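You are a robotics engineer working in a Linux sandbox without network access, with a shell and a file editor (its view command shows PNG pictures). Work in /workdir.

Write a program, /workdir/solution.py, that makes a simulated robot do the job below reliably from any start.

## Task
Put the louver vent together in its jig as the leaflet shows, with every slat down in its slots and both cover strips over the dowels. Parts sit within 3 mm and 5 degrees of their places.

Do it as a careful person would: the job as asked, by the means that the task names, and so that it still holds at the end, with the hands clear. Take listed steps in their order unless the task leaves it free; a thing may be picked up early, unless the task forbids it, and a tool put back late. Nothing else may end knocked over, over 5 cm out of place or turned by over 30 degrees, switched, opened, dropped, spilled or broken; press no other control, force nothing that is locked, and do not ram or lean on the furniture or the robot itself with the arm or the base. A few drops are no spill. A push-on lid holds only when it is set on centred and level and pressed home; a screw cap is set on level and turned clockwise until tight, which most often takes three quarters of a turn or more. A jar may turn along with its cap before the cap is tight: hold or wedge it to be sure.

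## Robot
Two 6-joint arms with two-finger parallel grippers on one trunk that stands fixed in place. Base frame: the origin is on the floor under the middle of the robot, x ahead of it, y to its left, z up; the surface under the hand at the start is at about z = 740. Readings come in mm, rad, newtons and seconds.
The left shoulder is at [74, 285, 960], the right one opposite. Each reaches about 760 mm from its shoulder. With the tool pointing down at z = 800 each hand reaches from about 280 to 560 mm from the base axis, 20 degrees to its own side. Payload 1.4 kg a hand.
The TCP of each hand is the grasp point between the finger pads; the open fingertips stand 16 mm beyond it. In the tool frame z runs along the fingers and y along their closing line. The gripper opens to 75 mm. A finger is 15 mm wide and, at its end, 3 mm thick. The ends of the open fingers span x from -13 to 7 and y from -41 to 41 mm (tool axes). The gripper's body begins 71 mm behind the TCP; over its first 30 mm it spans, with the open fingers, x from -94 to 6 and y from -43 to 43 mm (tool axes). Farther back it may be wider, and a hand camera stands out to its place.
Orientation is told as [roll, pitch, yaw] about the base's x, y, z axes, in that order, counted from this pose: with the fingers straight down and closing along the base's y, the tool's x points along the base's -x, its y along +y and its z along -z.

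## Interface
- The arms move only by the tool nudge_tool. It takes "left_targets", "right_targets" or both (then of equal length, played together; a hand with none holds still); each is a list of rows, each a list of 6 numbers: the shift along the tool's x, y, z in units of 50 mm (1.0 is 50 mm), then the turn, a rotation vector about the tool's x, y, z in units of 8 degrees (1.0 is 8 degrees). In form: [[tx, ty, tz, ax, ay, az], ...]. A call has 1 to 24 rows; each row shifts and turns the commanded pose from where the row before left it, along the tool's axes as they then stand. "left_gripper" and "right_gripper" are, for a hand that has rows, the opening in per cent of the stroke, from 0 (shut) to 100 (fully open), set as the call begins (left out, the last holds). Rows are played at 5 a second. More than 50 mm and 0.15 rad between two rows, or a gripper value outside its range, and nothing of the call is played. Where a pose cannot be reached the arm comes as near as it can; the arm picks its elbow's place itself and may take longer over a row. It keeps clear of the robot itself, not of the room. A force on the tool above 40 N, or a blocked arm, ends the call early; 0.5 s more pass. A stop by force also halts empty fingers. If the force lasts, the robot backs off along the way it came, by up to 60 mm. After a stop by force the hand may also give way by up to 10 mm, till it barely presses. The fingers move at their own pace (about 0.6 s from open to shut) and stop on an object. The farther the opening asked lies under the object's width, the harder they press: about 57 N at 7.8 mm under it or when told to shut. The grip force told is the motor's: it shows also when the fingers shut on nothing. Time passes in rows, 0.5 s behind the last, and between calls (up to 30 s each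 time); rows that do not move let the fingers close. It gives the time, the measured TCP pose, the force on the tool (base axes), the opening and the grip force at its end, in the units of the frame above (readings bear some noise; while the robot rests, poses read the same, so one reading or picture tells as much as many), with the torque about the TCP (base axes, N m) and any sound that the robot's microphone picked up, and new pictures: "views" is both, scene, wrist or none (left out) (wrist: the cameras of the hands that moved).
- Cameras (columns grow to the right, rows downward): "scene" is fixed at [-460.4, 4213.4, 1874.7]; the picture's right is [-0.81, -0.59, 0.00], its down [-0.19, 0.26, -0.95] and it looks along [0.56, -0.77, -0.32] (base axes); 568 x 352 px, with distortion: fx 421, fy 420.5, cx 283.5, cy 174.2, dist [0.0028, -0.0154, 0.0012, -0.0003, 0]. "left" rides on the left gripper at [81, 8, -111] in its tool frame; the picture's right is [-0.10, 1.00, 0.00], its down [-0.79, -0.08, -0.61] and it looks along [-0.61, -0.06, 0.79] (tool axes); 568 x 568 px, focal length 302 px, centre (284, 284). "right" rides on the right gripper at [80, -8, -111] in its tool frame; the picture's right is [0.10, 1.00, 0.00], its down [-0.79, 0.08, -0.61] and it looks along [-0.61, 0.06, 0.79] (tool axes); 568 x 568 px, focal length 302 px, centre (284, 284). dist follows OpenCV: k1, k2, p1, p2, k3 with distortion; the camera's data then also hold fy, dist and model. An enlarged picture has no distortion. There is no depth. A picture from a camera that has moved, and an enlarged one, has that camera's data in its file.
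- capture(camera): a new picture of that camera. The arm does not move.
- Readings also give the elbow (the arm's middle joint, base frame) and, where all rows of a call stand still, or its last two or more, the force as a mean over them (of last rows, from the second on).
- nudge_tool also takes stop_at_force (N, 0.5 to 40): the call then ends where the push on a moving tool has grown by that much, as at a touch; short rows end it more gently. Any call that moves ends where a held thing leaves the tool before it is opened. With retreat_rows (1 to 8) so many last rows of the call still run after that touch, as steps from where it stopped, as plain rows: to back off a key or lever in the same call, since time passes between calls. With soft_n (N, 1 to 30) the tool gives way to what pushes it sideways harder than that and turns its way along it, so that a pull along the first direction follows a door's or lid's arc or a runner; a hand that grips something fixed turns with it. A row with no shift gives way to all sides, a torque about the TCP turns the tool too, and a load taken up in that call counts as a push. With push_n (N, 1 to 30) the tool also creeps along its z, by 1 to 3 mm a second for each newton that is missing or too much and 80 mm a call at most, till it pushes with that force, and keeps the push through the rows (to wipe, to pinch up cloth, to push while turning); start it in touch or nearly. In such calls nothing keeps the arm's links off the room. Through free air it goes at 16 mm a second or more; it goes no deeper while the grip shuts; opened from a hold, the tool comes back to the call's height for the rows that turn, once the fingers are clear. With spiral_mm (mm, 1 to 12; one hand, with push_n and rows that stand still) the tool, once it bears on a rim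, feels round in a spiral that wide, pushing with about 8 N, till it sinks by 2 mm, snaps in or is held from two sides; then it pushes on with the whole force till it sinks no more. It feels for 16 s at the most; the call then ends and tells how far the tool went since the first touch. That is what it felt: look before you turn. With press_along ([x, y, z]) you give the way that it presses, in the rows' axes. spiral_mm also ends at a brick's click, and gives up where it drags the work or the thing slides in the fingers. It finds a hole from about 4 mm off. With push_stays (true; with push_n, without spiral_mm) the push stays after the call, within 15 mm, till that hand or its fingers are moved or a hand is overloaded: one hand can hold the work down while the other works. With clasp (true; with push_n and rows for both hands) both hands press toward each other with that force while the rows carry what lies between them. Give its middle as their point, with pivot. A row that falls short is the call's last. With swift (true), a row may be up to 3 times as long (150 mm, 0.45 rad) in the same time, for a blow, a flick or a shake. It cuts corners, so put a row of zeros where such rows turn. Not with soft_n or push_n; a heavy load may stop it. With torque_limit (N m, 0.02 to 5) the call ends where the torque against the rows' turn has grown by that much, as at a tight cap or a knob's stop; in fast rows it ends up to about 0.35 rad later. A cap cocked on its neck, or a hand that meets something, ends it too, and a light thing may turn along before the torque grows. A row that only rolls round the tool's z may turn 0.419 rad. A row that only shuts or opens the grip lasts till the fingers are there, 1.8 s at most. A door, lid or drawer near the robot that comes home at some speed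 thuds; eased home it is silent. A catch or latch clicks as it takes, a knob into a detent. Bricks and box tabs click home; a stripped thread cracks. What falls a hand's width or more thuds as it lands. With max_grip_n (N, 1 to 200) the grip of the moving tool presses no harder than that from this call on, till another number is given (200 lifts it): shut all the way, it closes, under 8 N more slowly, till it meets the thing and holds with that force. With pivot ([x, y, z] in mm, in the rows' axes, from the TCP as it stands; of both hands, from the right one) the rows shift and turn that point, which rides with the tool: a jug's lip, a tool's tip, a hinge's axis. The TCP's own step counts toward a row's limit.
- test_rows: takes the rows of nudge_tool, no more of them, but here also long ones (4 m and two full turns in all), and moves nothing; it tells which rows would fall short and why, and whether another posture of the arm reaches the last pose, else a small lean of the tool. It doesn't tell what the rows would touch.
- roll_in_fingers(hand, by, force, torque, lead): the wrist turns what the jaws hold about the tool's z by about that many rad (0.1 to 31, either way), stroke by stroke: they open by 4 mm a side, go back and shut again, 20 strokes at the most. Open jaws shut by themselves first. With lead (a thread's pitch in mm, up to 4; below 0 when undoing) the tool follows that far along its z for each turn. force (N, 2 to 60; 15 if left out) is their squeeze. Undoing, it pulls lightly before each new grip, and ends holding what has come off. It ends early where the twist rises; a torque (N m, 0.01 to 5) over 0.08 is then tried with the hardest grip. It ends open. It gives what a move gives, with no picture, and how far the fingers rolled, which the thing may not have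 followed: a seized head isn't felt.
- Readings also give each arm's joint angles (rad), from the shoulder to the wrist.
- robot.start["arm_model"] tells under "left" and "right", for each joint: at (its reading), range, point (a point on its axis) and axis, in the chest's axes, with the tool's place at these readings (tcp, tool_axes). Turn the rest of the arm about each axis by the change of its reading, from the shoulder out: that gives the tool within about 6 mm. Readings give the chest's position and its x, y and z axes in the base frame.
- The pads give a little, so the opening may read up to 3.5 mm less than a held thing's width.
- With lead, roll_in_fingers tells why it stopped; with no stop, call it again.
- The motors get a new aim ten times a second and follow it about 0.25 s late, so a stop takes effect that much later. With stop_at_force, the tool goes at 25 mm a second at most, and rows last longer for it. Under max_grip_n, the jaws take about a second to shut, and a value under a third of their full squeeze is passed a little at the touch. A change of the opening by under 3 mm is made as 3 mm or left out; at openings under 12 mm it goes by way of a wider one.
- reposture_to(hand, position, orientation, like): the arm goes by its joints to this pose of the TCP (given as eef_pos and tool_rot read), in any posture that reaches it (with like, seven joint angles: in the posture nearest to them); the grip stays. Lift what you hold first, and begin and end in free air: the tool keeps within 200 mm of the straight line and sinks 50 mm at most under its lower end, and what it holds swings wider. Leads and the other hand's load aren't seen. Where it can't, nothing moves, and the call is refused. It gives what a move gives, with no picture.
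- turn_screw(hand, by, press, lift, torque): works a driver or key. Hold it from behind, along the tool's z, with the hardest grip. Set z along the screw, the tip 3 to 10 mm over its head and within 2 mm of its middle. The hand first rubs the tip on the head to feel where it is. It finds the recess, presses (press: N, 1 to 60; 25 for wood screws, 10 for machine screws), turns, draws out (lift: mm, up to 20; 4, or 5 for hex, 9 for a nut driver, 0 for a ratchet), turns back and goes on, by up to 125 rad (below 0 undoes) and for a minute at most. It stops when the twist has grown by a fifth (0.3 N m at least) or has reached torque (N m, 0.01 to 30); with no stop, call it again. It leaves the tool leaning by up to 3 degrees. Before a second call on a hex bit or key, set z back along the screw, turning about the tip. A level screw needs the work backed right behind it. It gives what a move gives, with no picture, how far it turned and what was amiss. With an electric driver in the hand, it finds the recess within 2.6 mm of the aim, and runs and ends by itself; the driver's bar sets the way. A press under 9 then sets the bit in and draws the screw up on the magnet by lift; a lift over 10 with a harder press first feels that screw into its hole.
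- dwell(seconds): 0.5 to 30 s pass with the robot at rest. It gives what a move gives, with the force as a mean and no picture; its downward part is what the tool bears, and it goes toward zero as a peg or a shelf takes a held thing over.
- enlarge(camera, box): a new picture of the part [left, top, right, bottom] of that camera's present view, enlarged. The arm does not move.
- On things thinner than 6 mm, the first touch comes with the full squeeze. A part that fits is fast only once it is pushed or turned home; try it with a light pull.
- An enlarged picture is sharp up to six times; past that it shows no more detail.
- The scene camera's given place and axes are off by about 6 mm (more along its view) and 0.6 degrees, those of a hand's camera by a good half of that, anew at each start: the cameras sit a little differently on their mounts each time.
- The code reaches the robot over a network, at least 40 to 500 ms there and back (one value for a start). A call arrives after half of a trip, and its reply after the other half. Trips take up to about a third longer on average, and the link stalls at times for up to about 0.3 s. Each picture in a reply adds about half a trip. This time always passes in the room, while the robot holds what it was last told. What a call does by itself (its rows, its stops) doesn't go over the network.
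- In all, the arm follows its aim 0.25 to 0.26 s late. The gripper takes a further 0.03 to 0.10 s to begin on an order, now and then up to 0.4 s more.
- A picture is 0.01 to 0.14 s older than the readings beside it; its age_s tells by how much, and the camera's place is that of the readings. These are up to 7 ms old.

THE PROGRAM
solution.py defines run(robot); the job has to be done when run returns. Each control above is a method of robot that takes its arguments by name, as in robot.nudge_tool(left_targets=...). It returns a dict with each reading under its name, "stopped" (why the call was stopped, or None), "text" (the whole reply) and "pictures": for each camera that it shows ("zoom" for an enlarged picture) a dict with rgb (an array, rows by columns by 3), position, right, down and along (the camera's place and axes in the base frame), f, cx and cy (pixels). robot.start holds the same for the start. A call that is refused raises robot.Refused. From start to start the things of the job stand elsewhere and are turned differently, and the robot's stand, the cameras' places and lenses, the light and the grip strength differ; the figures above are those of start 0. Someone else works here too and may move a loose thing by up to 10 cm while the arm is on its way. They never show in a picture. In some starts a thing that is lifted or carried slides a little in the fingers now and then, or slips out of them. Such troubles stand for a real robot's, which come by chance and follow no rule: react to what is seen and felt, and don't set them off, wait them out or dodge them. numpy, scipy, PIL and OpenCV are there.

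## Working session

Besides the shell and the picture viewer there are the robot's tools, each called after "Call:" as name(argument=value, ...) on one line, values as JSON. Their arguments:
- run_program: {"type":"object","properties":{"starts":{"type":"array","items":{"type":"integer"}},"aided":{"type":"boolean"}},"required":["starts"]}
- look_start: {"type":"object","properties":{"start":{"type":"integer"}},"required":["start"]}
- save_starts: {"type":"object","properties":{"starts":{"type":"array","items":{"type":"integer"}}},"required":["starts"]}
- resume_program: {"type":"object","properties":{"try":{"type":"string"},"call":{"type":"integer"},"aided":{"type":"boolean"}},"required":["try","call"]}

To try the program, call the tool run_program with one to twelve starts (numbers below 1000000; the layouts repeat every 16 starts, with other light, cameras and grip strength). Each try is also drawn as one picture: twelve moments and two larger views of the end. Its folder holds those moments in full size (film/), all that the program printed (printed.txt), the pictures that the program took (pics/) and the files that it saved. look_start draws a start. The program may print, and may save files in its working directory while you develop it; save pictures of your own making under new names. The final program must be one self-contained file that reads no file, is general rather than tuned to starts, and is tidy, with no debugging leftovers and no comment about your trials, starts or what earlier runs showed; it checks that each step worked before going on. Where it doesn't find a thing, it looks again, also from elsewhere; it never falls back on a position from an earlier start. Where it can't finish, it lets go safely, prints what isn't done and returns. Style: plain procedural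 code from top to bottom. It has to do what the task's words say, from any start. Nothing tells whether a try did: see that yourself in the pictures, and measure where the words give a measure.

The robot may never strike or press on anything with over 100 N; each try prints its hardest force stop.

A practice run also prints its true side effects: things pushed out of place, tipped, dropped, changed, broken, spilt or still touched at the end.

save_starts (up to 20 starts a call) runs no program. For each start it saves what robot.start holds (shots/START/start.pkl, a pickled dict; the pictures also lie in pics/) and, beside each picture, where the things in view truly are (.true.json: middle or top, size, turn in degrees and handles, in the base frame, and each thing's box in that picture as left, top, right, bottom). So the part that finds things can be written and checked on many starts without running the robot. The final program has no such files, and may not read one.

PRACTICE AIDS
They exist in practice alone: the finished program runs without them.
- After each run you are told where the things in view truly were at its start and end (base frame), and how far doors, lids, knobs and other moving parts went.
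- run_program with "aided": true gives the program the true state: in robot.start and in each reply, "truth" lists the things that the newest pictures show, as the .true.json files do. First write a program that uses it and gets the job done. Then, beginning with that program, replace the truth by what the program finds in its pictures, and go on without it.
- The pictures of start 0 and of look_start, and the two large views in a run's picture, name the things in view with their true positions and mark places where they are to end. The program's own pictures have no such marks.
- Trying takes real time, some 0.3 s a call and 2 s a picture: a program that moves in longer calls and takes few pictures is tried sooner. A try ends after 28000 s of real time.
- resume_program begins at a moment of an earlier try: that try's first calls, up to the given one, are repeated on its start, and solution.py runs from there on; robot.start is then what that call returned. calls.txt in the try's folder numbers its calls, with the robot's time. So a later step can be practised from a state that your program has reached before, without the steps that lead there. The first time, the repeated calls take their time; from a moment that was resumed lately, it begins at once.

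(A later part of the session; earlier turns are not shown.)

```bash
cd /workdir; cat src/e_motion.py; cat src/a_head.py
```

```text
# ---------------------------------------------------------------- keeping clear
# An arm is a set of balls, rows of centre and radius, and what it holds is a set of points.

JOINT_MM = np.array([450, 400, 300, 200, 170, 130])    # about how far each joint moves the hand per rad
LINK = 48.0                                            # radius of the arm's links


def finger_balls(width):
    rows = []
    for z in (14.5, 10, 5, -1, -8, -16, -25, -35, -46):
        back, thick = (np.interp(-z, -FINGER[:, 0], FINGER[:, k]) for k in (1, 2))
        r = max(thick, 3) / 2
        rows += [(x, side * (width / 2 + r), z, r) for x in np.linspace(back + r, FINGER_FRONT - r, 4) for side in (-1, 1)]
    return np.array(rows)


def balls(hand, a, width, load=None):
    """The arm's balls in the room at the joint readings a; load is a kind and its pose in the hand."""
    T, points, axes = true_pose(hand, a)
    own = [finger_balls(width), PALM_BALLS]
    if load:
        edges = MODEL[load[0]]['edges']
        own.append(np.pad(put(load[1], edges[::len(edges) // 90 + 1, :3]), ((0, 0), (0, 1))))
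    own = np.vstack(own)
    shoulder, elbow, bend, wrist = (points[..., k, :] for k in (1, 2, 3, 4))
    links = [p + t * (q - p) for p, q in ((shoulder, elbow), (elbow, bend)) for t in np.linspace(0, 1, 5)]
    links += [wrist + t * axes[..., 4, :] for t in (-45, 0, 45)]
    centres = np.concatenate([np.stack(links, -2), put(T, own[:, :3])], -2)
    radii = np.broadcast_to(np.r_[np.full(len(links), LINK), own[:, 3]], centres.shape[:-1])
    return np.concatenate([centres, radii[..., None]], -1)


def load_of(hand):
    name = ARM[hand]['holds']
    return (NODE[name]['kind'], NODE[name]['T']) if name else None


def present_balls(hand, loaded=True):
    return balls(hand, ARM[hand]['angles'], ARM[hand]['width'], load_of(hand) if loaded else None)


def obstacles(but=()):
    names = [n for n in things() if n not in but and NODE[n]['parent'] not in HANDS]
    return [(pose(n), NODE[n]['kind']) for n in names] + [(np.eye(4), 'mast')]


def clearance(arm, bodies, others=None):
    """The least distance of each set of balls from the table, the bodies and the other arm's balls."""
    flat = arm.reshape(-1, 4)
    least = flat[:, 2] - TABLE
    for T, kind in bodies:
        model = MODEL[kind]
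        local = (flat[:, :3] - T[:3, 3]) @ T[:3, :3]
        x, y, z = (np.abs(local) - model['half']).T
        near = np.flatnonzero(np.maximum(np.maximum(x, y), z) - flat[:, 3] < 45)
        planes = model['solids'].transpose(1, 0, 2)
        outside = (planes[..., :3] @ local[near].T + planes[..., 3:]).max(0).min(0)
        least[near] = np.minimum(least[near], outside)
    if others is not None:
        near = np.flatnonzero((np.abs(flat[:, :3] - others[:, :3].mean(0)) < np.ptp(others[:, :3], axis=0) + 160).all(1))
        wary = np.where((flat[near, 3:] == LINK) | (others[:, 3] == LINK), 20 + JOB['shyness'], 3)
        least[near] = np.minimum(least[near], (cdist(flat[near, :3], others[:, :3]) - others[:, 3] - wary).min(1))
    return (least - flat[:, 3]).reshape(arm.shape[:-1]).min(-1)


def point_clearance(points, bodies):
    return clearance(np.concatenate([points, 0 * points[..., :1]], -1), bodies)


def headroom():
    """How high an arm keeps over the table on its way; higher while a thing may lie anywhere."""
    return 50 if all(known(name) for name in NODE) else 85


def over_bench(points):
    """How far points lie inside the part of the bench on which the things were found."""
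    return -(points[..., :2] @ JOB['bench'][:, :2].T + JOB['bench'][:, 2]).max(-1)


def postures_between(hand, start, goal, wide, count=300):
    """Random postures near the way between two; in half of them the tool keeps the tilt of the nearer end."""
    rng = JOB['rng']
    along = np.clip(rng.uniform(-0.25, 1.25, (count, 1)), 0, 1)
    T, end = (true_pose(hand, start + t * (goal - start))[0] for t in (along, np.round(along)))
    M = T @ inv(end)
    yaw = np.degrees(np.arctan2(M[:, 1, 0] - M[:, 0, 1], M[:, 0, 0] + M[:, 1, 1]))
    T[::2, :3, :3] = (spin(z=yaw) @ end)[::2, :3, :3]
    T[:, :3, 3] += rng.normal((0, 0, 50), 45, (count, 3)) * (wide, wide, min(wide + 0.3, 1.3))
    a, room = solve(hand, T @ spin(*rng.normal(0, (6, 6, 12), (count, 3)).T * wide))
    return a[room > 0]


def find_path(hand, goal, width, margin):
    """Joint readings to pass through on a free way to the goal, or None."""
    start = ARM[hand]['angles']
    bodies, others, load = obstacles(), present_balls(OTHER[hand]), load_of(hand)

    def distances(a):
        arms = balls(hand, a, width, load)
        apart = [clearance(arms, bodies, others), clearance(arms, []) - headroom(), own_room(hand, a) + margin - 5]
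        if load:
            apart += [over_bench((true_pose(hand, a)[0] @ load[1])[:, :3, 3]),
                      clearance(arms[:, arms[0, :, 3] == 0], [(np.eye(4), 'beam')])]
        return np.array(apart).T

    def spare(a):
        """Near the two ends of the way the arm may be as close to things, and as low, as it is there."""
        from_ends = np.linalg.norm((a[:, None] - (start, goal)) * JOINT_MM, axis=2)
        return (distances(a) - np.minimum((at_ends - 3 + from_ends[..., None] / 7).min(1), margin)).min(1)

    def free(a, b):
        return spare(np.linspace(a, b, int(np.linalg.norm((a - b) * JOINT_MM) / 18) + 3)).min() > 0

    nodes = np.array([start, goal])
    at_ends = distances(nodes)
    if free(start, goal):
        return nodes
    for wide in (0.4, 1, 1.6, 2.5):
        nodes = np.vstack([nodes, postures_between(hand, start, goal, wide)])
        room = spare(nodes)
        nodes, room = nodes[room > 0], np.minimum(room[room > 0], 25)
        apart = cdist(nodes * JOINT_MM, nodes * JOINT_MM) + 1
        height = np.maximum(true_pose(hand, nodes)[0][:, 2, 3] - TABLE - 100, 0)
        costs = apart * (1 + apart / (4 * (room + room[:, None]) + 120) + (height + height[:, None]) / 300)
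        checked = np.zeros(costs.shape, bool)
        for _ in range(60):
            before, way = dijkstra(costs, indices=1, return_predecessors=True)[1], [0]
            while way[-1] > 1 or len(way) == 1:
                way.append(before[way[-1]])
            if way[-1] < 0:
                break
            for i, j in zip(way, way[1:]):
                if not checked[i, j] and not free(nodes[i], nodes[j]):
                    costs[i, j] = costs[j, i] = 0
                checked[i, j] = True
            if costs[way[:-1], way[1:]].all():
                for k in way[1:-1]:
                    if free(nodes[way[way.index(k) - 1]], nodes[way[way.index(k) + 1]]):
                        way.remove(k)
                return nodes[way]
    return None


# ---------------------------------------------------------------- moving
# The joints are soft and stick. A wobble that dies away leaves them in the middle of their
# friction, and what then remains between command and reading is kept as the arm's bias.

class Setback(Exception):
    """A step did not work out; the part is looked at and planned for afresh."""


class DeadEnd(Exception):
    """The job cannot go on."""


PADS = shift(-3, 0, 8)
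WOBBLE = np.radians([0.6, 1, -1.3, 1, 0.9, 0.9])    # at each joint, a good deal more than its friction holds


def command_for(hand, a):
    T, bias = forward(hand, a)[0], ARM[hand]['bias']
    return frame(T[..., :3, 3] + bias[:3], turn(bias[3:]) @ T[..., :3, :3])


def within_range(hand, a, spare):
    low = ARM[hand]['low'].copy()
    low[2] = 0.1 + spare
    return np.clip(a, low + spare, ARM[hand]['high'] - spare)


def within_reach(hand, T):
    return true_pose(hand, within_range(hand, solve(hand, T)[0], 0.08))[0]


def play(hand, commands, width=None, **options):
    """Send poses to an arm, each drawn back to within its reach. False if it did not get through."""
    arm = ARM[hand]
    commands = forward(hand, within_range(hand, angles(hand, np.array(commands))[0], 0.02))[0]
    if width is not None:
        options[hand + '_gripper'] = float(np.clip(100 * width / STROKE, 0, 100))
    while len(commands):
        rows = []
        while len(commands) and len(rows) < 24:
            row = untwist(inv(arm['command']) @ commands[0]) / spread(50, 8)
            size = max(np.linalg.norm(row[:3]), np.linalg.norm(row[3:]), 0.98) / 0.98
            rows.append((row / size).tolist())
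            arm['command'] = arm['command'] @ twist(row / size * spread(50, 8))
            commands = commands[int(size == 1):]
        reply = JOB['robot'].nudge_tool(**{hand + '_targets': rows}, **options)
        take_reading(reply)
        if reply['stopped'] or 'out of reach' in reply['text']:
            arm['command'] = arm['read']
            JOB['shyness'] += 3 * any(part in reply['text'] for part in ("robot's body", 'other arm'))
            return False
    return True


def between(A, B, mm):
    """Poses along the straight way from A to B, at most mm apart at a hand's length from the tool."""
    far, degrees = gap(A, B)
    count = int(max(far, 3 * degrees) / mm) + 1
    return A @ twist(untwist(inv(A) @ B) * np.arange(1, count + 1)[:, None] / count)


def aims(hand, T, push):
    """Joint aims so far beyond the true pose T that the pads press there with this force, and the
    strain of it: from 1 on the robot would call the arm blocked or keep it from its own body."""
    a = solve(hand, T)[0]
    there, points, axes = forward(hand, a)
    beyond = (np.cross((T @ PADS)[..., None, :3, 3] - points, push) * axes).sum(-1) / 1000 / STIFFNESS
    far = np.linalg.norm((forward(hand, a + beyond)[0] - there)[..., :3, 3], axis=-1)
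    near = np.minimum(own_room(hand, a), 0) - own_room(hand, a + beyond)
    return a + beyond, np.max([far / 215, np.abs(beyond).max(-1) / 0.36, 1 + near / 30], 0)


def glide(hand, poses, mm=10, jiggle=0, shake=0, push=(0, 0, 0)):
    """Take the tool straight through true poses by mm a row, jiggling on the way and wobbling at the end.

    With push, the pads press with that force on the way, or with as much of it as the arm can give."""
    commands = [ARM[hand]['command']]
    for T in poses:
        options = (aims(hand, T, np.multiply(push, share)) for share in np.linspace(1, 0, 21))
        a = next(a for a, strain in options if strain <= 1)
        commands.extend(between(commands[-1], command_for(hand, a), mm))
    fading = np.linspace(max(shake, jiggle), 0, 2 + int(11 * max(shake, jiggle)))
    sizes = np.r_[np.full(len(commands) - 1, jiggle), fading]
    a = angles(hand, np.array(commands[1:] + commands[-1:] * len(fading)))[0]
    if not play(hand, forward(hand, a + np.outer(sizes * (-1) ** np.arange(len(a)), WOBBLE))[0]):
        raise Setback('the arm was stopped')


def settle(hand, T, mm=10, within=1.0):
    """Bring the tool to rest at a true pose in free air."""
    arm = ARM[hand]
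    for count in range(4):
        glide(hand, [T], mm, shake=1)
        turned = Rotation.from_matrix(arm['command'][:3, :3] @ arm['read'][:3, :3].T).as_rotvec()
        bias = np.r_[(arm['command'] - arm['read'])[:3, 3], turned]
        arm['bias'] = arm['bias'] + (bias - arm['bias']) * (0.6 if count else 1)
        far, degrees = gap(pose(hand), T)
        if far < within * (1 + count / 4) and degrees < 0.4 * within:
            break


def set_grip(hand, width):
    play(hand, [ARM[hand]['command']] * 5, width)


def park(hand):
    """Fold an arm and swing it out to its side, as far as there is room."""
    swing = np.array([60, 45, 30, 10, 80]) * np.sign(ARM[hand]['base'][1])
    T = frame(ARM[hand]['base'] + 965 * UP) @ spin(z=swing) @ shift(x=235) @ spin(y=185)
    T = T[np.argmax(clearance(balls(hand, solve(hand, T)[0], STROKE, load_of(hand)), obstacles()) > 30)]
    if gap(pose(hand), T)[0] > 30:
        go(hand, T, first=False)


def go(hand, T, width=None, first=True):
    """Take the tool through free air to a true pose. An empty arm that is in the way makes room."""
    arm, other = ARM[hand], OTHER[hand]
    goal = solve(hand, within_reach(hand, T))[0]
    widest = max(arm['width'], width or 0)
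    crowded = clearance(balls(hand, goal, widest, load_of(hand)), [], present_balls(other)) < 30
    can_park = first and not ARM[other]['holds']
    way = None if crowded and can_park else find_path(hand, goal, widest, 20)
    if way is None and can_park:
        park(other)
        return go(hand, T, width, False)
    way = find_path(hand, goal, widest, 10) if way is None else way
    if way is None:
        raise Setback('there is no free way')
    along = np.r_[0, np.cumsum(np.linalg.norm(np.diff(way, axis=0) * JOINT_MM, axis=1) + 1e-6)]
    count = int(along[-1] / (20 if arm['holds'] else 28)) + 4
    pace = np.minimum(np.minimum(np.arange(count), np.arange(count)[::-1]) + 1, 4)
    marks = np.cumsum(pace) / pace.sum() * along[-1]
    a = np.array([np.interp(marks, along, column) for column in way.T]).T
    if not play(hand, command_for(hand, np.vstack([a, a[-1:], a[-1:]])), width):
        raise Setback('the arm was stopped')
"""Put the louver vent together in its jig.

The hand cameras measure everything. Edge models of the parts are fitted to each picture, and one
Kalman filter holds the poses of the parts together with the errors of both arms. Grasps, views and
paths are chosen from the arm model. Lengths are in mm, poses are 4 x 4 matrices in the base frame.
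"""
import contextlib
import itertools

import cv2
import numpy as np
from scipy.ndimage import gaussian_filter1d
from scipy.sparse.csgraph import dijkstra
from scipy.spatial import ConvexHull
from scipy.spatial.distance import cdist
from scipy.spatial.transform import Rotation

HANDS = ('left', 'right')
OTHER = {'left': 'right', 'right': 'left'}
TABLE = 740.0
STROKE = 75.0
UP = np.array([0.0, 0.0, 1.0])

JOB = {}      # the robot, the filter's covariance and the random generator
ARM = {}      # per hand: its build, its errors, its last reading and its command
NODE = {}     # per frame in the filter: its parent, its pose there and its place in the covariance
MODEL = {}    # per kind of thing: edges, solids and size


# ---------------------------------------------------------------- poses

def unit(v):
    v = np.asarray(v, float)
    return v / np.maximum(np.linalg.norm(v, axis=-1, keepdims=True), 1e-12)


def turn(v):
    v = np.asarray(v, float)
    return Rotation.from_rotvec(v.reshape(-1, 3)).as_matrix().reshape(v.shape + (3,))


def frame(p=(0, 0, 0), R=np.eye(3)):
    p, R = np.asarray(p, float), np.asarray(R, float)
    T = np.zeros(np.broadcast_shapes(p.shape[:-1], R.shape[:-2]) + (4, 4))
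    T[..., :3, :3], T[..., :3, 3], T[..., 3, 3] = R, p, 1
    return T


def triple(x, y, z):
    return np.stack(np.broadcast_arrays(x, y, z), -1).astype(float)


def shift(x=0, y=0, z=0):
    return frame(triple(x, y, z))


def spin(x=0, y=0, z=0):
    """A pure turn by a rotation vector in degrees."""
    return frame(R=turn(np.radians(triple(x, y, z))))


def inv(T):
    R = np.swapaxes(T[..., :3, :3], -1, -2)
    return frame(-(R @ T[..., :3, 3:])[..., 0], R)


def put(T, points):
    return np.asarray(points, float) @ np.swapaxes(T[..., :3, :3], -1, -2) + T[..., None, :3, 3]


def twist(d):
    return frame(d[..., :3], turn(d[..., 3:]))


def untwist(T):
    return np.r_[T[:3, 3], Rotation.from_matrix(T[:3, :3]).as_rotvec()]


def adjoint(T):
    R = T[:3, :3]
    return np.block([[R, np.cross(T[:3, 3], R.T).T], [np.zeros((3, 3)), R]])


def gap(A, B):
    """Distance in mm and angle in degrees between two poses."""
    d = untwist(inv(A) @ B)
    return np.linalg.norm(d[:3]), np.degrees(np.linalg.norm(d[3:]))


def spread(mm, degrees):
    return np.r_[np.broadcast_to(mm, 3), np.radians(np.broadcast_to(degrees, 3))]


def grid(*axes):
    return [g.ravel() for g in np.meshgrid(*axes, indexing='ij')]


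# ---------------------------------------------------------------- arm model

# Balls round the hand, as rows of centre and radius in the tool frame: palm, wrist, camera and fingers.
PALM_BALLS = np.array([(x, y, -78, 34) for x in (-68, -44, -20) for y in (-30, 30)]
                      + [(-44, 0, -120, 52), (25, 0, -122, 24), (58, 0, -122, 24), (86, 0, -120, 28)], float)
OWN_BALLS = np.vstack([PALM_BALLS[[0, 1, 4, 5, 6]], (86, 0, -124, 38), (-10, 0, -10, 38)])
STIFFNESS = np.array([80, 80, 80, 10, 10, 10])    # N m per rad


def learn_arm(start, hand):
    """Read the link lengths and joint ranges from the robot's own description."""
    told = start['arm_model'][hand]
    used = [0, 1, 3, 4, 5, 6]
    points = np.array(told['point'])[used] + start['chest position']
    axes = unit(np.array(told['axis'])[used])
    T = frame(np.add(told['tcp'], start['chest position']),
              Rotation.from_matrix(np.array(told['tool_axes']).T).as_matrix())
    wrist = points[5] + axes[5] * ((points[4] - points[5]) @ axes[5])
    arm = ARM[hand] = dict(
        base=points[0] * [1, 1, 0],
        shoulder=(np.linalg.norm(points[1, :2] - points[0, :2]), points[1, 2]),
        links=np.linalg.norm(np.diff(np.vstack([points[1:4], wrist]), axis=0), axis=1),
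        wrist=put(inv(T), [wrist])[0], errors=np.zeros(12), holds=None)
    at = angles(hand, T)[0]
    sign = np.sign((forward(hand, at)[2] * axes).sum(1))
    ends = at[:, None] + sign[:, None] * (np.array(told['range'])[used] - np.array(told['at'])[used, None])
    arm['low'], arm['high'] = ends.min(1), ends.max(1)


def angles(hand, T):
    """Joint angles for tool poses, and by how many mm the arm could still stretch."""
    arm = ARM[hand]
    upper, fore, last = arm['links']
    x, y, z = T[..., :3, 0], T[..., :3, 1], T[..., :3, 2]
    wrist = T[..., :3, 3] + T[..., :3, :3] @ arm['wrist'] - arm['base']
    out = unit(wrist * [1, 1, 0])
    side = np.cross(UP, out)
    lean = np.arcsin(np.clip((z * side).sum(-1), -1, 1))
    dip = np.pi / 2 - np.arctan2((z * out).sum(-1), -z[..., 2])
    r = (wrist * out).sum(-1) - arm['shoulder'][0] - last * np.cos(dip)
    h = wrist[..., 2] - arm['shoulder'][1] + last * np.sin(dip)
    span = np.hypot(r, h)
    bend = np.arccos(np.clip((span ** 2 - upper ** 2 - fore ** 2) / (2 * upper * fore), -1, 1))
    lift = -np.arctan2(h, r) - np.arctan2(fore * np.sin(bend), upper + fore * np.cos(bend))
    roll = np.arctan2((x * side).sum(-1), (y * side).sum(-1))
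    a = np.stack([np.arctan2(out[..., 1], out[..., 0]), lift, bend, dip - lift - bend, lean, roll], -1)
    return a, upper + fore - span


def forward(hand, a):
    """Tool pose, a point on each joint's axis and those axes, for joint angles."""
    arm = ARM[hand]
    out = triple(np.cos(a[..., 0]), np.sin(a[..., 0]), 0)
    side = np.cross(UP, out)
    points = [arm['base'] + 0 * out, arm['base'] + out * arm['shoulder'][0] + UP * arm['shoulder'][1]]
    for k, length in enumerate(arm['links']):
        dip = a[..., 1:k + 2].sum(-1, keepdims=True)
        link = out * np.cos(dip) - UP * np.sin(dip)
        points.append(points[-1] + length * link)
    lean, roll = a[..., 4:5], a[..., 5:6]
    z = link * np.cos(lean) + side * np.sin(lean)
    across = side * np.cos(lean) - link * np.sin(lean)
    y = across * np.cos(roll) - np.cross(across, z) * np.sin(roll)
    R = np.stack([np.cross(y, z), y, z], -1)
    axes = np.stack([UP + 0 * out, side, side, side, np.cross(link, side), z], -2)
    return frame(points[-1] - R @ arm['wrist'], R), np.stack(points + points[-1:], -2), axes


def weight_torques(hand, a):
    """Rough torque of the arm's own weight on each joint, in N m."""
    T, points, axes = forward(hand, a)
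    centres = [(points[..., k, :] + points[..., k + 1, :]) / 2 for k in (1, 2, 3, 4)]
    centres.append(put(T, [(-25, 0, -85)])[..., 0, :])
    torques = np.zeros(a.shape)
    for k, (centre, kg) in enumerate(zip(centres, (1.3, 1.0, 0.45, 0.4, 0.75))):
        moment = np.cross(centre[..., None, :] - points, -UP * kg * 0.00981)
        torques[..., :k + 2] += (moment * axes).sum(-1)[..., :k + 2]
    return torques


def joint_errors(hand, a):
    errors = ARM[hand]['errors']
    return errors[:6] + errors[6:] * weight_torques(hand, a)


def true_pose(hand, a):
    """Where the tool truly is when the joints read a; also the joints' points and axes."""
    base = NODE[hand + ' base']['T']
    T, points, axes = forward(hand, a + joint_errors(hand, a))
    return base @ T @ NODE[hand + ' play']['T'], put(base, points), axes @ base[:3, :3].T


def own_room(hand, a):
    """How far a hand stays from where the robot would stop it for its trunk or the arm's own shoulder."""
    T, points, _ = forward(hand, a)
    centres, radii = put(T, OWN_BALLS[:, :3]), OWN_BALLS[:, 3]
    trunk = np.hypot(np.maximum(centres[..., 0] - 137, 0), np.maximum(centres[..., 2] - 866, 0))
    out = centres - points[..., 1:2, :]
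    upper = unit(points[..., 2:3, :] - points[..., 1:2, :])
    arm = np.linalg.norm(out - upper * np.maximum((out * upper).sum(-1, keepdims=True), 0), axis=-1) - 42
    foot = np.linalg.norm(np.maximum(np.abs(centres - ARM[hand]['base']) - UP * 960, 0), axis=-1) - 56
    return (np.minimum(np.minimum(trunk, arm), foot) - radii).min(-1) - JOB['shyness']


def solve(hand, T):
    """The joint readings that truly put the tool at T, and the room left to the arm's limits."""
    arm = ARM[hand]
    a, stretch = angles(hand, inv(NODE[hand + ' base']['T']) @ T @ inv(NODE[hand + ' play']['T']))
    a = a - joint_errors(hand, a)
    upper, fore = arm['links'][:2]
    span = np.sqrt(upper ** 2 + fore ** 2 + 2 * upper * fore * np.cos(np.maximum(a[..., 2], 0)))
    limits = 100 * np.minimum(a - arm['low'], arm['high'] - a)[..., [0, 1, 3, 4, 5]].min(-1) - 6
    folded = 100 * (arm['high'][2] - a[..., 2]) - 10
    return a, np.min([stretch - 5, upper + fore - span - 5, limits, folded, own_room(hand, a) - 2], 0)
```

```bash
cd /workdir; cat src/d_vision.py
```

```text
# ---------------------------------------------------------------- fitting edges to pictures

FREE_ROWS = 392                # below this row the hand's own body fills its picture
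FIT_FLOOR = spread(0.12, 0.04)
SURPRISE = spread(2.5, 0.5)    # how far an arm may stand from its error model in a new kind of posture


def make_view(hand, picture):
    rgb = np.asarray(picture['rgb'])
    return dict(hand=hand, reply=JOB['reply'], f=picture['f'], centre=np.array([picture['cx'], picture['cy']]) - 0.5,
                log=np.log(rgb.astype(np.float32) + 12), horizon=(FREE_ROWS - 284) / 302)


def project(view, points):
    return view['f'] * points[..., :2] / np.maximum(points[..., 2:], 1) + view['centre']


def in_picture(view, points, border=4):
    pixels = project(view, points)
    inside = ((pixels > border) & (pixels < len(view['log']) - 1 - border)).all(-1)
    return inside & (points[..., 2] > 30) & (points[..., 1] < view['horizon'] * points[..., 2])


def finger_offsets(width):
    return {'finger+': shift(y=width / 2), 'finger-': shift(y=-width / 2)}


def hand_bodies(T, width, own=False):
    """What a hand hides, as pose, kind and margin."""
    bodies = [(T @ offset, kind, 2.0) for kind, offset in finger_offsets(width).items()]
    return bodies if own else bodies + [(T, 'palm', 2.0)]


def bodies_in_room(hand, own=True):
    """What may hide things from a hand's camera, with or without its own fingers."""
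    bodies = [(pose(name), NODE[name]['kind'], -0.3) for name in things()]
    bodies += [(np.eye(4), 'beam', 3), (np.eye(4), 'mast', 0)] + hand_bodies(pose(OTHER[hand]), ARM[OTHER[hand]]['width'])
    return bodies + hand_bodies(pose(hand), ARM[hand]['width'], True) * own


def hidden(eye, points, bodies):
    """True where the line of sight from the eye to a point passes through a body."""
    hit = np.zeros(len(points), bool)
    rays = unit(points - eye)
    for T, kind, margin in bodies:
        model, to = MODEL[kind], T[:3, 3] - eye
        near = ~hit & (to @ to - np.maximum(rays @ to, 0) ** 2 < 1.1 * model['half'] @ model['half'])
        if near.any():
            normals = model['solids'][..., :3]
            outside = normals @ (-to @ T[:3, :3]) + model['solids'][..., 3] - margin
            rate = np.einsum('nk,spk->nsp', (points[near] - eye) @ T[:3, :3], normals)
            t = -outside / np.where(np.abs(rate) < 1e-9, 1e-9, rate)
            enter, leave = np.where(rate <= -1e-9, t, 0).max(2), np.where(rate > -1e-9, t, 1).min(2)
            hit[near] = (np.maximum(enter, 0) < np.minimum(leave, 1)).any(1)
    return hit


def model_edges(kind, T, eye):
    """Edge samples of a thing in its own frame; those of a dowel depend on where it is seen from."""
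    if kind != 'dowel':
        return MODEL[kind]['edges']
    x, y, z = put(inv(T), [eye])[0]
    edges = [MODEL[kind]['edges']]
    for end in (-1, 1):
        facing, steep = x * end > 29, abs(x - 29 * end) > np.hypot(y, z)
        arcs = [(27, 5, np.arange(-50, 51, 25) + 180 * facing)] * bool(steep)
        arcs += [(29, 3.2, np.arange(0, 360, 45) if facing else np.arange(-50, 51, 25))] * bool(facing or not steep)
        for reach, radius, degrees in arcs:
            t = np.radians(degrees)
            edges.append(np.c_[triple(end * reach, radius * np.sin(t), radius * np.cos(t)),
                               triple(0, np.cos(t), -np.sin(t)), 1 + 0 * t])
    edges = np.vstack(edges)
    R = turn([np.arctan2(-y, z), 0, 0])
    return np.c_[edges[:, :3] @ R.T, edges[:, 3:6] @ R.T, edges[:, 6]]


def visible_edges(view, C, kind, T, bodies):
    """The samples that the camera at C sees, their pixels and normals, and how a twist moves them."""
    edges = model_edges(kind, T, C[:3, 3])
    seen = inv(C) @ T
    edges = edges[in_picture(view, put(seen, edges[:, :3]))]
    edges = edges[~hidden(C[:3, 3], put(T, edges[:, :3]), bodies)]
    points = put(seen, edges[:, :3])
    tangents = project(view, points + edges[:, 3:6] @ seen[:3, :3].T) - project(view, points)
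    long = np.linalg.norm(tangents, axis=1) > 0.15 * view['f'] / points[:, 2]
    edges, points, tangents = edges[long], points[long], unit(tangents[long])
    normals = np.c_[-tangents[:, 1], tangents[:, 0]]
    pull = np.c_[normals, -(normals * points[:, :2]).sum(1) / points[:, 2]] * view['f'] / points[:, 2:]
    pull = pull @ seen[:3, :3]
    return edges, project(view, points), normals, np.c_[pull, np.cross(edges[:, :3], pull)]


def sample(image, pixels):
    flat = pixels.reshape(len(pixels), -1, 2).astype(np.float32)
    values = cv2.remap(image, flat[..., 0], flat[..., 1], cv2.INTER_LINEAR, borderMode=cv2.BORDER_REPLICATE)
    return values.reshape(pixels.shape[:-1] + image.shape[2:])


def edge_peaks(view, pixels, normals, reach, blur, to_red):
    """Offsets and strengths of the clearest steps along each normal; where to_red is 1 or -1, of steps to red."""
    steps = np.arange(-reach - 3, reach + 3.1, 0.5)
    along = pixels[:, None] + steps[:, None] * normals[:, None]
    sideways = 1.5 * np.c_[normals[:, 1], -normals[:, 0]][:, None]
    profile = sum(sample(view['log'], along + s * sideways) for s in (-1, 0, 1)) / 3
    slope = gaussian_filter1d(profile, 2 * blur, axis=1, order=1)[:, 6:-6] * 2 * blur / 0.9
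    slope = np.where(to_red[:, None], 2 * (slope[..., 0] - slope[..., 1]) * to_red[:, None], np.sqrt((slope ** 2).mean(2)))
    inner = slope[:, 1:-1]
    tops = np.where((inner > slope[:, :-2]) & (inner >= slope[:, 2:]) & (inner > 0.012), inner, 0)
    j = np.argsort(-tops, axis=1)[:, :3 + reach // 6]
    a, b, c, height = (np.take_along_axis(v, j, 1) for v in (slope[:, :-2], inner, slope[:, 2:], tops))
    offsets = (j + 1 + np.clip(0.5 * (a - c) / np.minimum(a - 2 * b + c, -1e-9), -0.5, 0.5)) / 2 - reach
    return offsets, height ** 2 / (height ** 2 + 0.04 ** 2)


def best_draw(offsets, strengths, weights, A, reach, fine):
    """The draw z of the prior whose shifts A z meet the most edges, by annealed sampling."""
    rng, steps = JOB['rng'], np.arange(-reach, reach + 0.1, 0.5)
    rows = np.arange(len(A)) * (len(steps) + 2)
    draws = rng.standard_normal((1500, 6))
    draws[0] = 0
    width = max(np.sqrt((A ** 2).sum(1).mean()) / 3, fine)
    while True:
        table = (strengths[..., None] * np.exp(-0.5 * ((offsets[..., None] - steps) / width) ** 2)).max(1)
        table = np.pad(table * weights[:, None], ((0, 0), (1, 1))).ravel()
        stride = np.linalg.cholesky(np.linalg.inv(3 * A.T @ A / len(A) / width ** 2 + 4 * np.eye(6)))
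        for _ in range(2):
            bins = np.clip(np.rint(2 * (draws @ A.T + reach)).astype(int) + 1, 0, len(steps) + 1)
            score = table[bins + rows].sum(1) - 0.7 * (draws ** 2).sum(1)
            best = draws[np.argsort(-score)[:20]]
            draws = np.repeat(best, 20, 0) + rng.standard_normal((400, 6)) @ stride.T * rng.uniform(0.2, 1.2, (400, 1))
            draws[::20] = best
        if width <= fine:
            return best[0]
        width = max(width / 1.7, fine)


def fit_edges(view, C, kind, T, prior, bodies):
    """Fit one model to a view. Gives the measurement and how well the edges bear it out, or None."""
    d, own = np.zeros(6), [kind] * ('solids' in MODEL[kind])
    for first in (True, False):
        moved = T @ twist(d)
        edges, pixels, normals, J = visible_edges(view, C, kind, moved, bodies + [(moved, k, -0.3) for k in own])
        if len(edges) < 10:
            return None
        weights = edges[:, 6]
        scale = view['f'] / np.median(put(inv(C) @ moved, edges[:, :3])[:, 2])
        fine = np.hypot(0.7, 0.3 * scale)
        doubt = np.sqrt(np.einsum('ni,ij,nj->n', J, prior, J).mean()) if first else 0
        reach = int(np.clip(3 * doubt + 3 * fine, 4, 70))
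        inward = np.sign(((project(view, (inv(C) @ moved)[:3, 3]) - pixels) * normals).sum(1))
        to_red = inward * (np.abs(edges[:, 0]) < 28) * (kind == 'dowel')
        offsets, strengths = edge_peaks(view, pixels, normals, reach, np.hypot(0.85, 0.25 * scale), to_red)
        offsets += (J @ d)[:, None]
        if doubt > fine:
            root = np.linalg.cholesky(prior)
            d = root @ best_draw(offsets, strengths, weights, J @ root, reach, 1.2 * fine)
        for width in fine * np.array([1.5, 1.2, 1, 1, 1]):
            near = strengths * np.exp(-0.5 * ((offsets - (J @ d)[:, None]) / width) ** 2)
            total = near.sum(1)
            borne = total / (total + 0.15)
            W = J.T * (borne * weights / (1.3 * width) ** 2)
            H, g = W @ J, W @ ((near * offsets).sum(1) / np.maximum(total, 1e-12))
            d = prior @ np.linalg.solve(np.eye(6) + H @ prior, g)
        if np.abs(J @ d).max() < 2 * fine:
            break
    met = near.max(1)
    ends = (np.abs(J[:, 0]) > 0.5 * np.linalg.norm(J[:, :3], axis=1)) & (np.abs(edges[:, 0]) > 0.75 * MODEL[kind]['half'][0])
    tally = np.array([[weights[part] @ met[part], weights[part].sum()] for part in (~ends, ends)])
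    return dict(H=H, g=g, twist=d, tally=tally)


def support(tally):
    """A tally holds the edge samples that were met and those in sight: of the body, and of the ends."""
    return tally[:, 0].sum() / (tally[:, 1].sum() + 3)


def credit(tally):
    """Like support, but the ends count for much: a bar that slid along itself misses only there."""
    return (tally[:, 0] / (tally[:, 1] + (8, 3))) @ (0.6, 0.4)


def measure(view, name, least=0.42):
    """Fit a thing to a view and take the fit in if the picture bears it out. Gives the edge tally."""
    camera, kind, T = view['hand'] + ' camera', NODE[name]['kind'], pose(name)
    C = pose(camera)
    if not in_picture(view, put(inv(C) @ T, MODEL[kind]['edges'][::2, :3])).any():
        return np.zeros((2, 2))
    A = relation(name, camera)
    bodies = [b for b in bodies_in_room(view['hand']) if b[1] != kind or not np.array_equal(b[0], T)]
    fit = fit_edges(view, C, kind, T, A @ JOB['P'] @ A.T + np.diag(FIT_FLOOR ** 2), bodies)
    if fit is None:
        return np.zeros((2, 2))
    if support(fit['tally']) > least:
        absorb(A, fit['H'], fit['g'], FIT_FLOOR)
    return fit['tally']


def measure_fingers(view):
    """Fit the open fingers to their own camera's picture, which tells how it sits on its mount."""
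    take_reading(view['reply'])
    hand, camera = view['hand'], view['hand'] + ' camera'
    both = [MODEL[kind]['edges'] + np.r_[T[:3, 3], 0, 0, 0, 0] for kind, T in finger_offsets(ARM[hand]['width']).items()]
    MODEL['fingers'] = dict(edges=np.vstack(both), half=MODEL['finger+']['half'])
    A = relation(hand, camera)
    fit = fit_edges(view, pose(camera), 'fingers', pose(hand), A @ JOB['P'] @ A.T + np.diag(FIT_FLOOR ** 2), [])
    if fit and support(fit['tally']) > 0.55:
        absorb(A, fit['H'], fit['g'], spread(0.3, 1.0))


def register(view, names):
    """Fit things that stand still to a view all at once, which finds the camera's place even if it is far off."""
    take_reading(view['reply'])
    hand, camera = view['hand'], view['hand'] + ' camera'
    C, bodies, rows = pose(camera), bodies_in_room(view['hand']), []
    for name in names:
        kind, T = NODE[name]['kind'], inv(pose('jig')) @ pose(name)
        edges = visible_edges(view, C, kind, pose(name), bodies)[0]
        rows.append(np.c_[put(T, edges[:, :3]), edges[:, 3:6] @ T[:3, :3].T, edges[:, 6] * min(0.6, 70 / (len(edges) + 1))])
    MODEL['room'] = dict(edges=np.vstack(rows), half=MODEL['jig']['half'])
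    A, play = relation('jig', camera), NODE[hand + ' play']['at']
    root = A[:, play] * SURPRISE
    fit = fit_edges(view, C, 'room', pose('jig'), A @ JOB['P'] @ A.T + root @ root.T, [])
    if fit and fit['tally'][:, 1].sum() > 45 and support(fit['tally']) > 0.4:
        surprise = np.linalg.solve(A[:, play], fit['twist'])
        JOB['P'][play, play] += np.outer(surprise, surprise) / 2
        absorb(A, fit['H'] / 4, fit['g'] / 4, FIT_FLOOR)


def measure_all(view, names=None):
    """Fit the things to a view, those that the camera's place is best fixed by first."""
    take_reading(view['reply'])
    C = inv(pose(view['hand'] + ' camera'))

    def worth(name):
        edges = MODEL[NODE[name]['kind']]['edges']
        own = JOB['P'][NODE[name]['at'], NODE[name]['at']]
        sure = 1 if name == 'jig' else 1 / (1 + np.trace(own[:3, :3]))
        return sure * in_picture(view, put(C @ pose(name), edges[:, :3])).sum()

    names = [n for n in things() if n not in ('leaflet', 'comb', 'block')] if names is None else names
    return {name: measure(view, name) for name in sorted(names, key=worth, reverse=True)}


# ---------------------------------------------------------------- finding things

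def on_level(view, C, pixels, height):
    """Where the rays through these pixels meet a level plane."""
    rays = np.concatenate([(pixels - view['centre']) / view['f'], np.ones(pixels.shape[:-1] + (1,))], -1) @ C[:3, :3].T
    return C[:3, 3] + rays * (height - C[2, 3]) / np.minimum(rays[..., 2:], -1e-3)


def off_stops(points):
    """How far points in the jig's frame lie beside the middle lines of its stops."""
    x, y = np.abs(points[..., 0]) - STOP[0] - 8.5, np.abs(points[..., 1]) - STOP[1] - 8.5
    return np.minimum(np.hypot(x - np.clip(x, -63, 0), y), np.hypot(x, y - np.clip(y, -53, 0)))


def sight_jig(view):
    """Lay the stops over the red pixels of a view, then fit the jig's edges. True if they hold."""
    take_reading(view['reply'])
    saved, camera, rng = snapshot(), view['hand'] + ' camera', JOB['rng']
    r, g, b = cv2.split(cv2.GaussianBlur(view['log'], (0, 0), 0.7))
    pixels = np.argwhere((r - 2 * g + b)[:FREE_ROWS] > 0.4)[:, ::-1]
    ground = on_level(view, pose(camera), pixels, TABLE + BOARD + 10)
    near = np.flatnonzero(np.hypot(ground[:, 0], ground[:, 1]) < 1000)
    if len(near) < 200:
        return False
    near = rng.choice(near, 150, p=unit(np.linalg.norm(ground[near] - pose(camera)[:3, 3], axis=1)) ** 2)
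    if 'jig' not in NODE:
        middle = np.percentile(ground[near], [10, 90], axis=0).mean(0)
        set_node('jig', None, shift(*middle[:2], TABLE), spread((70, 70, 0), (0, 0, 15)), 'jig')
    A, eye = relation('jig', camera), inv(pose('jig')) @ pose(camera)
    rays = np.c_[(pixels[near] - view['centre']) / view['f'], np.ones(len(near))]
    root = np.linalg.cholesky(A @ JOB['P'] @ A.T)
    draws = rng.standard_normal((6000, 6))
    for width in np.geomspace(40, 7, 14):
        eyes = inv(twist(draws @ root.T)) @ eye
        way = rays @ np.swapaxes(eyes[:, :3, :3], 1, 2)
        hits = eyes[:, None, :3, 3] + way * (BOARD + 10 - eyes[:, None, 2:3, 3]) / np.minimum(way[..., 2:], -1e-3)
        score = np.exp(-0.5 * (off_stops(hits) / width) ** 2).sum(1) - 0.6 * (draws ** 2).sum(1)
        order = np.argsort(-score)[:60]
        best, hits = draws[order], hits[order[0]]
        draws = best[rng.integers(60, size=1200)] + rng.multivariate_normal(np.zeros(6), 0.7 * np.cov(best.T), 1200)
    met = hits[off_stops(hits) < 14]
    if (np.bincount((met[:, :2] > 0) @ [1, 2], minlength=4) > 4).sum() >= 3:
< truncated lines 288-331 >
... a thing, or of the slats in it."""
    rows, members = [], [(np.eye(4), NODE[name]['kind'])]
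    if name == 'comb':
        members = [(NODE[n]['T'], 'slat') for n in family(name)[1:]]
    for T, kind in members:
        edges = MODEL[kind]['edges']
        edges = np.c_[put(T, edges[:, :3]), edges[:, 3:6] @ T[:3, :3].T, edges[:, 6]]
        upper = (edges[:, 2] > T[2, 3] - 0.1) & (np.abs(edges[:, 5]) < 0.1)
        rows.append(edges[upper | (kind == 'leaflet')])
    edges = np.vstack(rows)
    lengthwise = np.abs(edges[:, 3]) > 0.99
    level = edges[lengthwise, 2].max()
    guides = np.unique(np.round(edges[lengthwise & (edges[:, 2] > level - 0.1), 1], 1))
    guides = guides if len(members) > 1 else guides[[0, -1]]
    edges[:, 6] = np.where(lengthwise, 0.6 / lengthwise.sum(), 0.4 / max((~lengthwise).sum(), 1))
    edges = edges[JOB['rng'].permutation(len(edges))[:100]]
    return edges, guides, level


def look_up(maps, layer, pixels):
    pixels = np.clip(np.rint(pixels), 0, maps.shape[1] - 1).astype(int)
    return maps[layer, pixels[..., 1], pixels[..., 0]].astype(np.float32)


def outline_score(view, C, edges, T, half=None):
    """Evidence of a view for an outline at each pose, and the share of it that the view shows.

    With half, the outline is that of a box of this size, whose far side is not looked for."""
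    seen = inv(C) @ T
    pixels = project(view, put(seen, edges[:, :3]))
    tangents = project(view, put(seen, edges[:, :3] + edges[:, 3:6])) - pixels
    way = np.rint(np.arctan2(tangents[..., 0], -tangents[..., 1]) * 8 / np.pi).astype(int) % 8
    value = look_up(view['maps'], way, pixels)
    if half is not None:
        faces = np.sign(edges[:, :3]) * (np.abs(edges[:, :3]) > half - 0.1)
        value[(faces * inv(seen)[:, None, :3, 3] <= half).all(-1)] = -1
    weights = edges[:, 6] / edges[:, 6].sum()
    return np.maximum(value, 0) @ weights, (value >= 0) @ weights


def edge_evidence(sights, edges, T, half=None):
    """How well views, each given with its camera's pose, bear out an outline at each pose."""
    value, share = np.sum([outline_score(view, C, edges, T, half) for view, C in sights], 0)
    return (value + 0.06) / (share + 0.6)


def colour_evidence(sights, points):
    """Dowels are redder than the wood round them. How much the views show that at each point."""
    value = np.array([look_up(view['warmth'][None], 0, project(view, put(inv(C), points))) for view, C in sights])
    return np.maximum(value, 0).sum(0) / ((value >= 0).sum(0) + 0.6)


def dowel_evidence(sights, spots, T):
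    """The same for dowels at each pose; spots holds some points on the axis of each."""
    value = colour_evidence(sights, put(T, spots.reshape(-1, 3))).reshape(len(T), *spots.shape[:2])
    return (value.mean(2) + value.min(2)).mean(1) / 2


def distinct(places, score, count, mm, degrees):
    """Which are the best places (rows of x, y and an angle), no two of them alike."""
    kept, order = [], np.argsort(-score)[:3000]
    while len(order) and len(kept) < count:
        kept.append(order[0])
        d = places[order] - places[order[0]]
        order = order[(np.hypot(d[:, 0], d[:, 1]) > mm) | (np.abs((d[:, 2] + 180) % 360 - 180) > degrees)]
    return kept


def level_pose(places, height):
    return shift(places[:, 0], places[:, 1], height) @ spin(z=places[:, 2])


def places_by_edges(name, sights, height):
    """Lay the outline along the straight segments of each view. Gives the places and their judge."""
    edges, guides, level = top_outline(name)
    half, found = np.abs(edges[:, 0]).max(), [np.zeros((0, 3))]
    turns = (0, 180) if 'stile' in name or name == 'comb' else (0,)
    for view, C in sights:
        places = []
        for a, b in on_level(view, C, view['segments'], height + level)[..., :2] @ [1, 1j]:
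            spare = half + 8 - abs(b - a) / 2
            if 0 < spare < 0.8 * half + 8 and abs(a + b) < 2200:
                slide, guide, flip = grid(np.arange(-spare, spare, 4), guides, turns)
                yaw = np.angle(b - a) + np.radians(flip)
                middle = (a + b) / 2 + (slide - 1j * guide) * np.exp(1j * yaw)
                places.append(np.c_[middle.real, middle.imag, np.degrees(yaw)])
        if places:
            places = vacant(name, np.vstack(places), height)
            value, share = outline_score(view, C, edges[:50], level_pose(places, height))
            found.append(places[distinct(places, (value + 0.06) / (share + 0.4), 25, 8, 3)])
    return np.vstack(found), lambda T: edge_evidence(sights, edges, T)


def places_of_block(name, sights, height):
    """Put the first of the block's dowels on each red spot of the views. Gives the places and their judge."""
    spots = np.array([put(NODE[n]['T'], triple([10, -4, 23], 0, 0)) for n in family(name)[1:]])
    cells = triple(*grid(np.arange(120, 900, 3), np.arange(-750, 750, 3), height + spots[0, 0, 2]))
    cells = cells[distinct(cells, colour_evidence(sights, cells), 150, 4, 1)]
    k, yaw = grid(np.arange(len(cells)), np.arange(0, 360, 3))
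    middle = cells[k] @ [1, 1j, 0] - (spots[0, 0] @ [1, 1j, 0]) * np.exp(1j * np.radians(yaw))
    places, edges = vacant(name, np.c_[middle.real, middle.imag, yaw], height), top_outline(name)[0][:40]
    return places, lambda T: dowel_evidence(sights, spots, T) + edge_evidence(sights, edges, T) / 2


def level_guesses(name, sights):
    """The poses, with their scores, at which a thing that stands on the table fits all the views best."""
    half = MODEL[NODE[name]['kind']]['half']
    height = TABLE + half[2]
    places, judge = (places_of_block if name == 'block' else places_by_edges)(name, sights, height)
    if not len(places):
        return []
    for count, stride in ((40, 3.0), (20, 2.0), (10, 1.0)):
        places = np.repeat(places[distinct(places, judge(level_pose(places, height)), count, 10, 4)], 20, 0)
        steps = JOB['rng'].standard_normal(places.shape) * stride * (1, 1, 30 / half[0])
        places = places + steps * (np.arange(len(places)) % 20 > 0)[:, None]
    if 'stile' not in name and len(family(name)) == 1:
        places[:, 2] %= 180
    T = level_pose(places, height)
    score = judge(T)
    return [(score[k], T[k]) for k in distinct(places, score, 5, 14, 5) if score[k] > 0.75 * score.max()]


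def vacant(name, places, height):
    """Those places at which a thing would be clear of the other things."""
    half = MODEL[NODE[name]['kind']]['half']
    foot = triple(*grid(np.linspace(-0.9, 0.9, 5), (-0.7, 0.7), -1)) * half + 3 * UP
    nearest = put(level_pose(places, height), foot)[..., 0].min(1)
    places = places[(nearest > max(pose('jig')[0, 3] - 260, 110)) & (np.abs(places[:, 1]) < 900)]
    for T, kind in obstacles(family(name)):
        size = MODEL[kind]['half']
        near = np.hypot(*(places[:, :2] - T[:2, 3]).T) < np.linalg.norm(half) + np.linalg.norm(size)
        points = put(inv(T) @ level_pose(places[near], height), foot)
        near[near] = (np.abs(points) < size - 1).all(-1).any(-1)
        places = places[~near]
    return places


def blot_known(view, C):
    """The view with the edges of the known things marked as telling nothing."""
    mask, bodies = np.zeros(view['warmth'].shape, np.uint8), bodies_in_room(view['hand'])
    for name in things():
        edges = visible_edges(view, C, NODE[name]['kind'], pose(name), bodies)[0]
        ends = put(inv(C) @ pose(name), edges[:, None, :3] + edges[:, None, 3:6] * [[-7], [7]])
        cv2.polylines(mask, list(np.rint(project(view, ends)).astype(np.int32)), False, 1, 3)
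    return dict(view, maps=np.where(mask, np.float16(-1), view['maps']))


def along(middles, ways):
    """Frames at these points with x along these ways."""
    x = unit(ways)
    y = unit(np.cross(UP + 1e-6, x))
    return frame(middles, np.stack([x, y, np.cross(x, y)], -1))


def stray_lines(sights, longest):
    """Set each segment out in depth to where the other views show it too. Gives those that no known thing explains."""
    heights = TABLE + np.array(grid(*[np.arange(-2, 105, 3.0)] * 2)).T[..., None]
    samples = np.c_[triple(np.linspace(0.05, 0.95, 8), 0, 0), np.tile((0.1, 0, 0, 1), (8, 1))]
    lines, scores = [np.zeros((2, 3))], [0]
    for view, C in sights:
        for segment in view['segments']:
            a, b = on_level(view, C, segment, heights).transpose(1, 0, 2)
            T, length = frame(a, (b - a)[..., None] * (1, 0, 0)), np.linalg.norm(b - a, axis=1)
            own, likely = edge_evidence([(view, C)], samples, T[:1])[0], (length < longest) & (over_bench((a + b) / 2) > -150)
            if own > 0.2 and likely.any():
                value = edge_evidence([sight for sight in sights if sight[0] is not view], samples, T) * likely
                k = value.argmax()
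                lines.append([a[k], b[k]])
                scores.append(own * value[k] ** 2 * min(length[k], 120) ** 0.5)
    lines = np.array(lines)
    middles = lines.mean(1, keepdims=True)
    free = point_clearance(middles, obstacles())
    free[point_clearance(middles + 30 * UP, [body for body in obstacles() if body[1] == 'leaflet']) < 30] = 0
    return lines[[k for k in np.argsort(scores)[::-1] if 2.5 < free[k] < 70][:30]]


def bars_on_lines(kind, sights):
    """Lay an edge of a bar along each stray line, rolled and slid in all ways. Gives the best poses and their judge."""
    half, found = MODEL[kind]['half'], [np.zeros((0, 4, 4))]
    box = np.vstack(bar(half, 8, 2)[0])
    box[:, 6] = np.where(box[:, 3], 0.6, 0.4) / np.where(box[:, 3], 32, len(box) - 32)
    for a, b in stray_lines(sights, 2 * half[0] + 10):
        spare = half[0] + 6 - np.linalg.norm(b - a) / 2
        roll, side, slide = grid(np.arange(0, 360, 12), (1, -1)[:1 + int(half[1] != half[2])], np.arange(-spare, spare, 5))
        T = along((a + b) / 2, b - a) @ spin(x=roll) @ shift(slide, side * half[1], half[2])
        T = T[put(T, corners(half))[..., 2].min(1) > TABLE - 12]
        places = np.c_[T[:, :2, 3], np.degrees(np.arcsin(np.abs(T[:, 2, 1])))]
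        found.append(T[distinct(places, edge_evidence(sights, box, T, half), 4, 15, 20)])
    return np.vstack(found), lambda T: edge_evidence(sights, box, T, half)


def dowels_on_spots(kind, sights):
    """Lay a dowel through each red spot over the bench, in all ways. Gives the best poses and their judge."""
    rng, spots = JOB['rng'], triple([[-24, -12, 0, 12, 24]], 0, 0)
    cells = triple(*grid(np.arange(120, 850, 4), np.arange(-700, 700, 4), TABLE + np.arange(5, 75, 5)))
    score = np.concatenate([colour_evidence(sights, part) for part in np.array_split(cells, 20)])
    best = np.argsort(-score)[:3000]
    best = best[point_clearance(cells[best, None], obstacles(['comb'])) > 2.5]
    found = [np.zeros((0, 4, 4))]
    for cell in cells[best[distinct(cells[best] * (1, 1, 0), score[best], 60, 9, 1)]]:
        T = along(cell, rng.normal(0, (1, 1, 0.4), (600, 3))) @ shift(rng.uniform(-24, 24, 600))
        found.append(T[np.argsort(-dowel_evidence(sights, spots, T))[:2]])
    return np.vstack(found), lambda T: dowel_evidence(sights, spots, T)


def fallen_guesses(name, sights):
    """The poses, with their scores, at which a part that may lie anyhow fits all the views best."""
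    rng, kind, sights = JOB['rng'], NODE[name]['kind'], [(blot_known(view, C), C) for view, C in sights]
    edges, half = MODEL[kind]['edges'], MODEL[kind]['half']
    T, judge = (dowels_on_spots if kind == 'dowel' else bars_on_lines)(kind, sights)
    if not len(T):
        return []
    core = edges[::len(edges) // 40 + 1, :3] * np.maximum(1 - 4 / half, 0)
    turns = np.vstack([spin(x=np.arange(0, 360, 90 if half[1] == half[2] else 180)) @ spin(z=flip) for flip in (0, 180)])
    for count, mm in ((120, 3), (80, 3), (50, 2), (30, 2), (20, 1.5), (20, 1), (20, 1), (20, 0.6)):
        steps = rng.standard_normal((len(T[:count]), 30, 6)) * mm * np.r_[2, 1, 1, 1 / half[1:].max(), 1 / half[[0, 0]]]
        tried = T[:count, None] @ twist(steps * (rng.random(steps.shape) < 0.4) * (np.arange(30) > 0)[:, None])
        score = judge(tried.reshape(-1, 4, 4)).reshape(-1, 30)
        if 'stile' not in kind and kind != 'rail':
            score -= out_of_place(tried, core)
        T, score = tried[np.arange(len(tried)), score.argmax(1)], score.max(1)
        T, score = T[np.argsort(-score)], -np.sort(-score)
    if 'stile' in kind or kind == 'rail':
        T = (T[:, None] @ turns).reshape(-1, 4, 4)
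        score = edge_evidence(sights, edges, T, half) + np.repeat(score, len(turns)) - out_of_place(T, core)
    places = np.c_[T[:, :2, 3], 90 * T[:, 2, 2] + 45 * T[:, 2, 1] if 'stile' in kind or kind == 'rail' else 0 * score]
    return [(score[k], T[k]) for k in distinct(places, score, 5, 8, 25)]


def out_of_place(T, core):
    """The cost of poses at which the points of a part's core stick in something or rest on nothing."""
    points = put(T, core)
    inside, afloat = -point_clearance(points, obstacles(['comb', 'block'])), point_clearance(points, obstacles()) - 9
    return 0.05 * np.maximum(inside, 0) + 0.01 * np.maximum(afloat, 0)


def try_pose(name, T, views, level):
    """Set a thing at a pose in the room, standing level there or not, and fit it to the views. Gives its tally."""
    degrees = 150 / MODEL[NODE[name]['kind']]['half'][0]
    doubt = spread((2.5, 2.5, 0.25), (0.12, 0.12, degrees)) if level else spread((4, 2, 2), (5, degrees, degrees))
    set_node(name, 'jig', inv(pose('jig')) @ T, doubt)
    members = [n for n in family(name) if n not in ('comb', 'block')]
    return sum(sum(measure_all(view, members).values()) for view in views)


def find(names, views, least, methods=(level_guesses,)):
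    """Look all over these views for things, and keep the best find. True if there is one."""
    sights = []
    for view in views:
        take_reading(view['reply'])
        prepare_search(view)
        sights.append((view, pose(view['hand'] + ' camera')))
    saved, best = snapshot(), (least, None)
    for name, method in itertools.product(names, methods):
        for _, T in method(name, sights):
            score = credit(try_pose(name, T, views, method is level_guesses))
            if score > best[0]:
                best = score, snapshot()
            restore(saved)
    if best[1]:
        restore(best[1])
    return bool(best[1])


def list_things():
    """Name all the things of the job; the slats and dowels begin in their holders."""
    for name in ('leaflet', 'comb', 'block', 'near stile', 'far stile', 'rail 1', 'rail 2', 'strip 1', 'strip 2'):
        set_node(name, 'jig', np.eye(4), np.zeros(6), name.rstrip(' 12'))
        NODE[name]['known'] = False
    for k in range(8):
        set_node(f'slat {k + 1}', 'comb', shift(0, 28 * k - 98, 16), spread((1, 0.4, 0.2), (1.5, 0.1, 0.3)), 'slat')
    for k in range(4):
        set_node(f'dowel {k + 1}', 'block', shift(45 * k - 67.5, 0, 23) @ spin(y=-90),
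                 spread((0.2, 0.6, 0.6), (0, 1.5, 1.5)), 'dowel')
```

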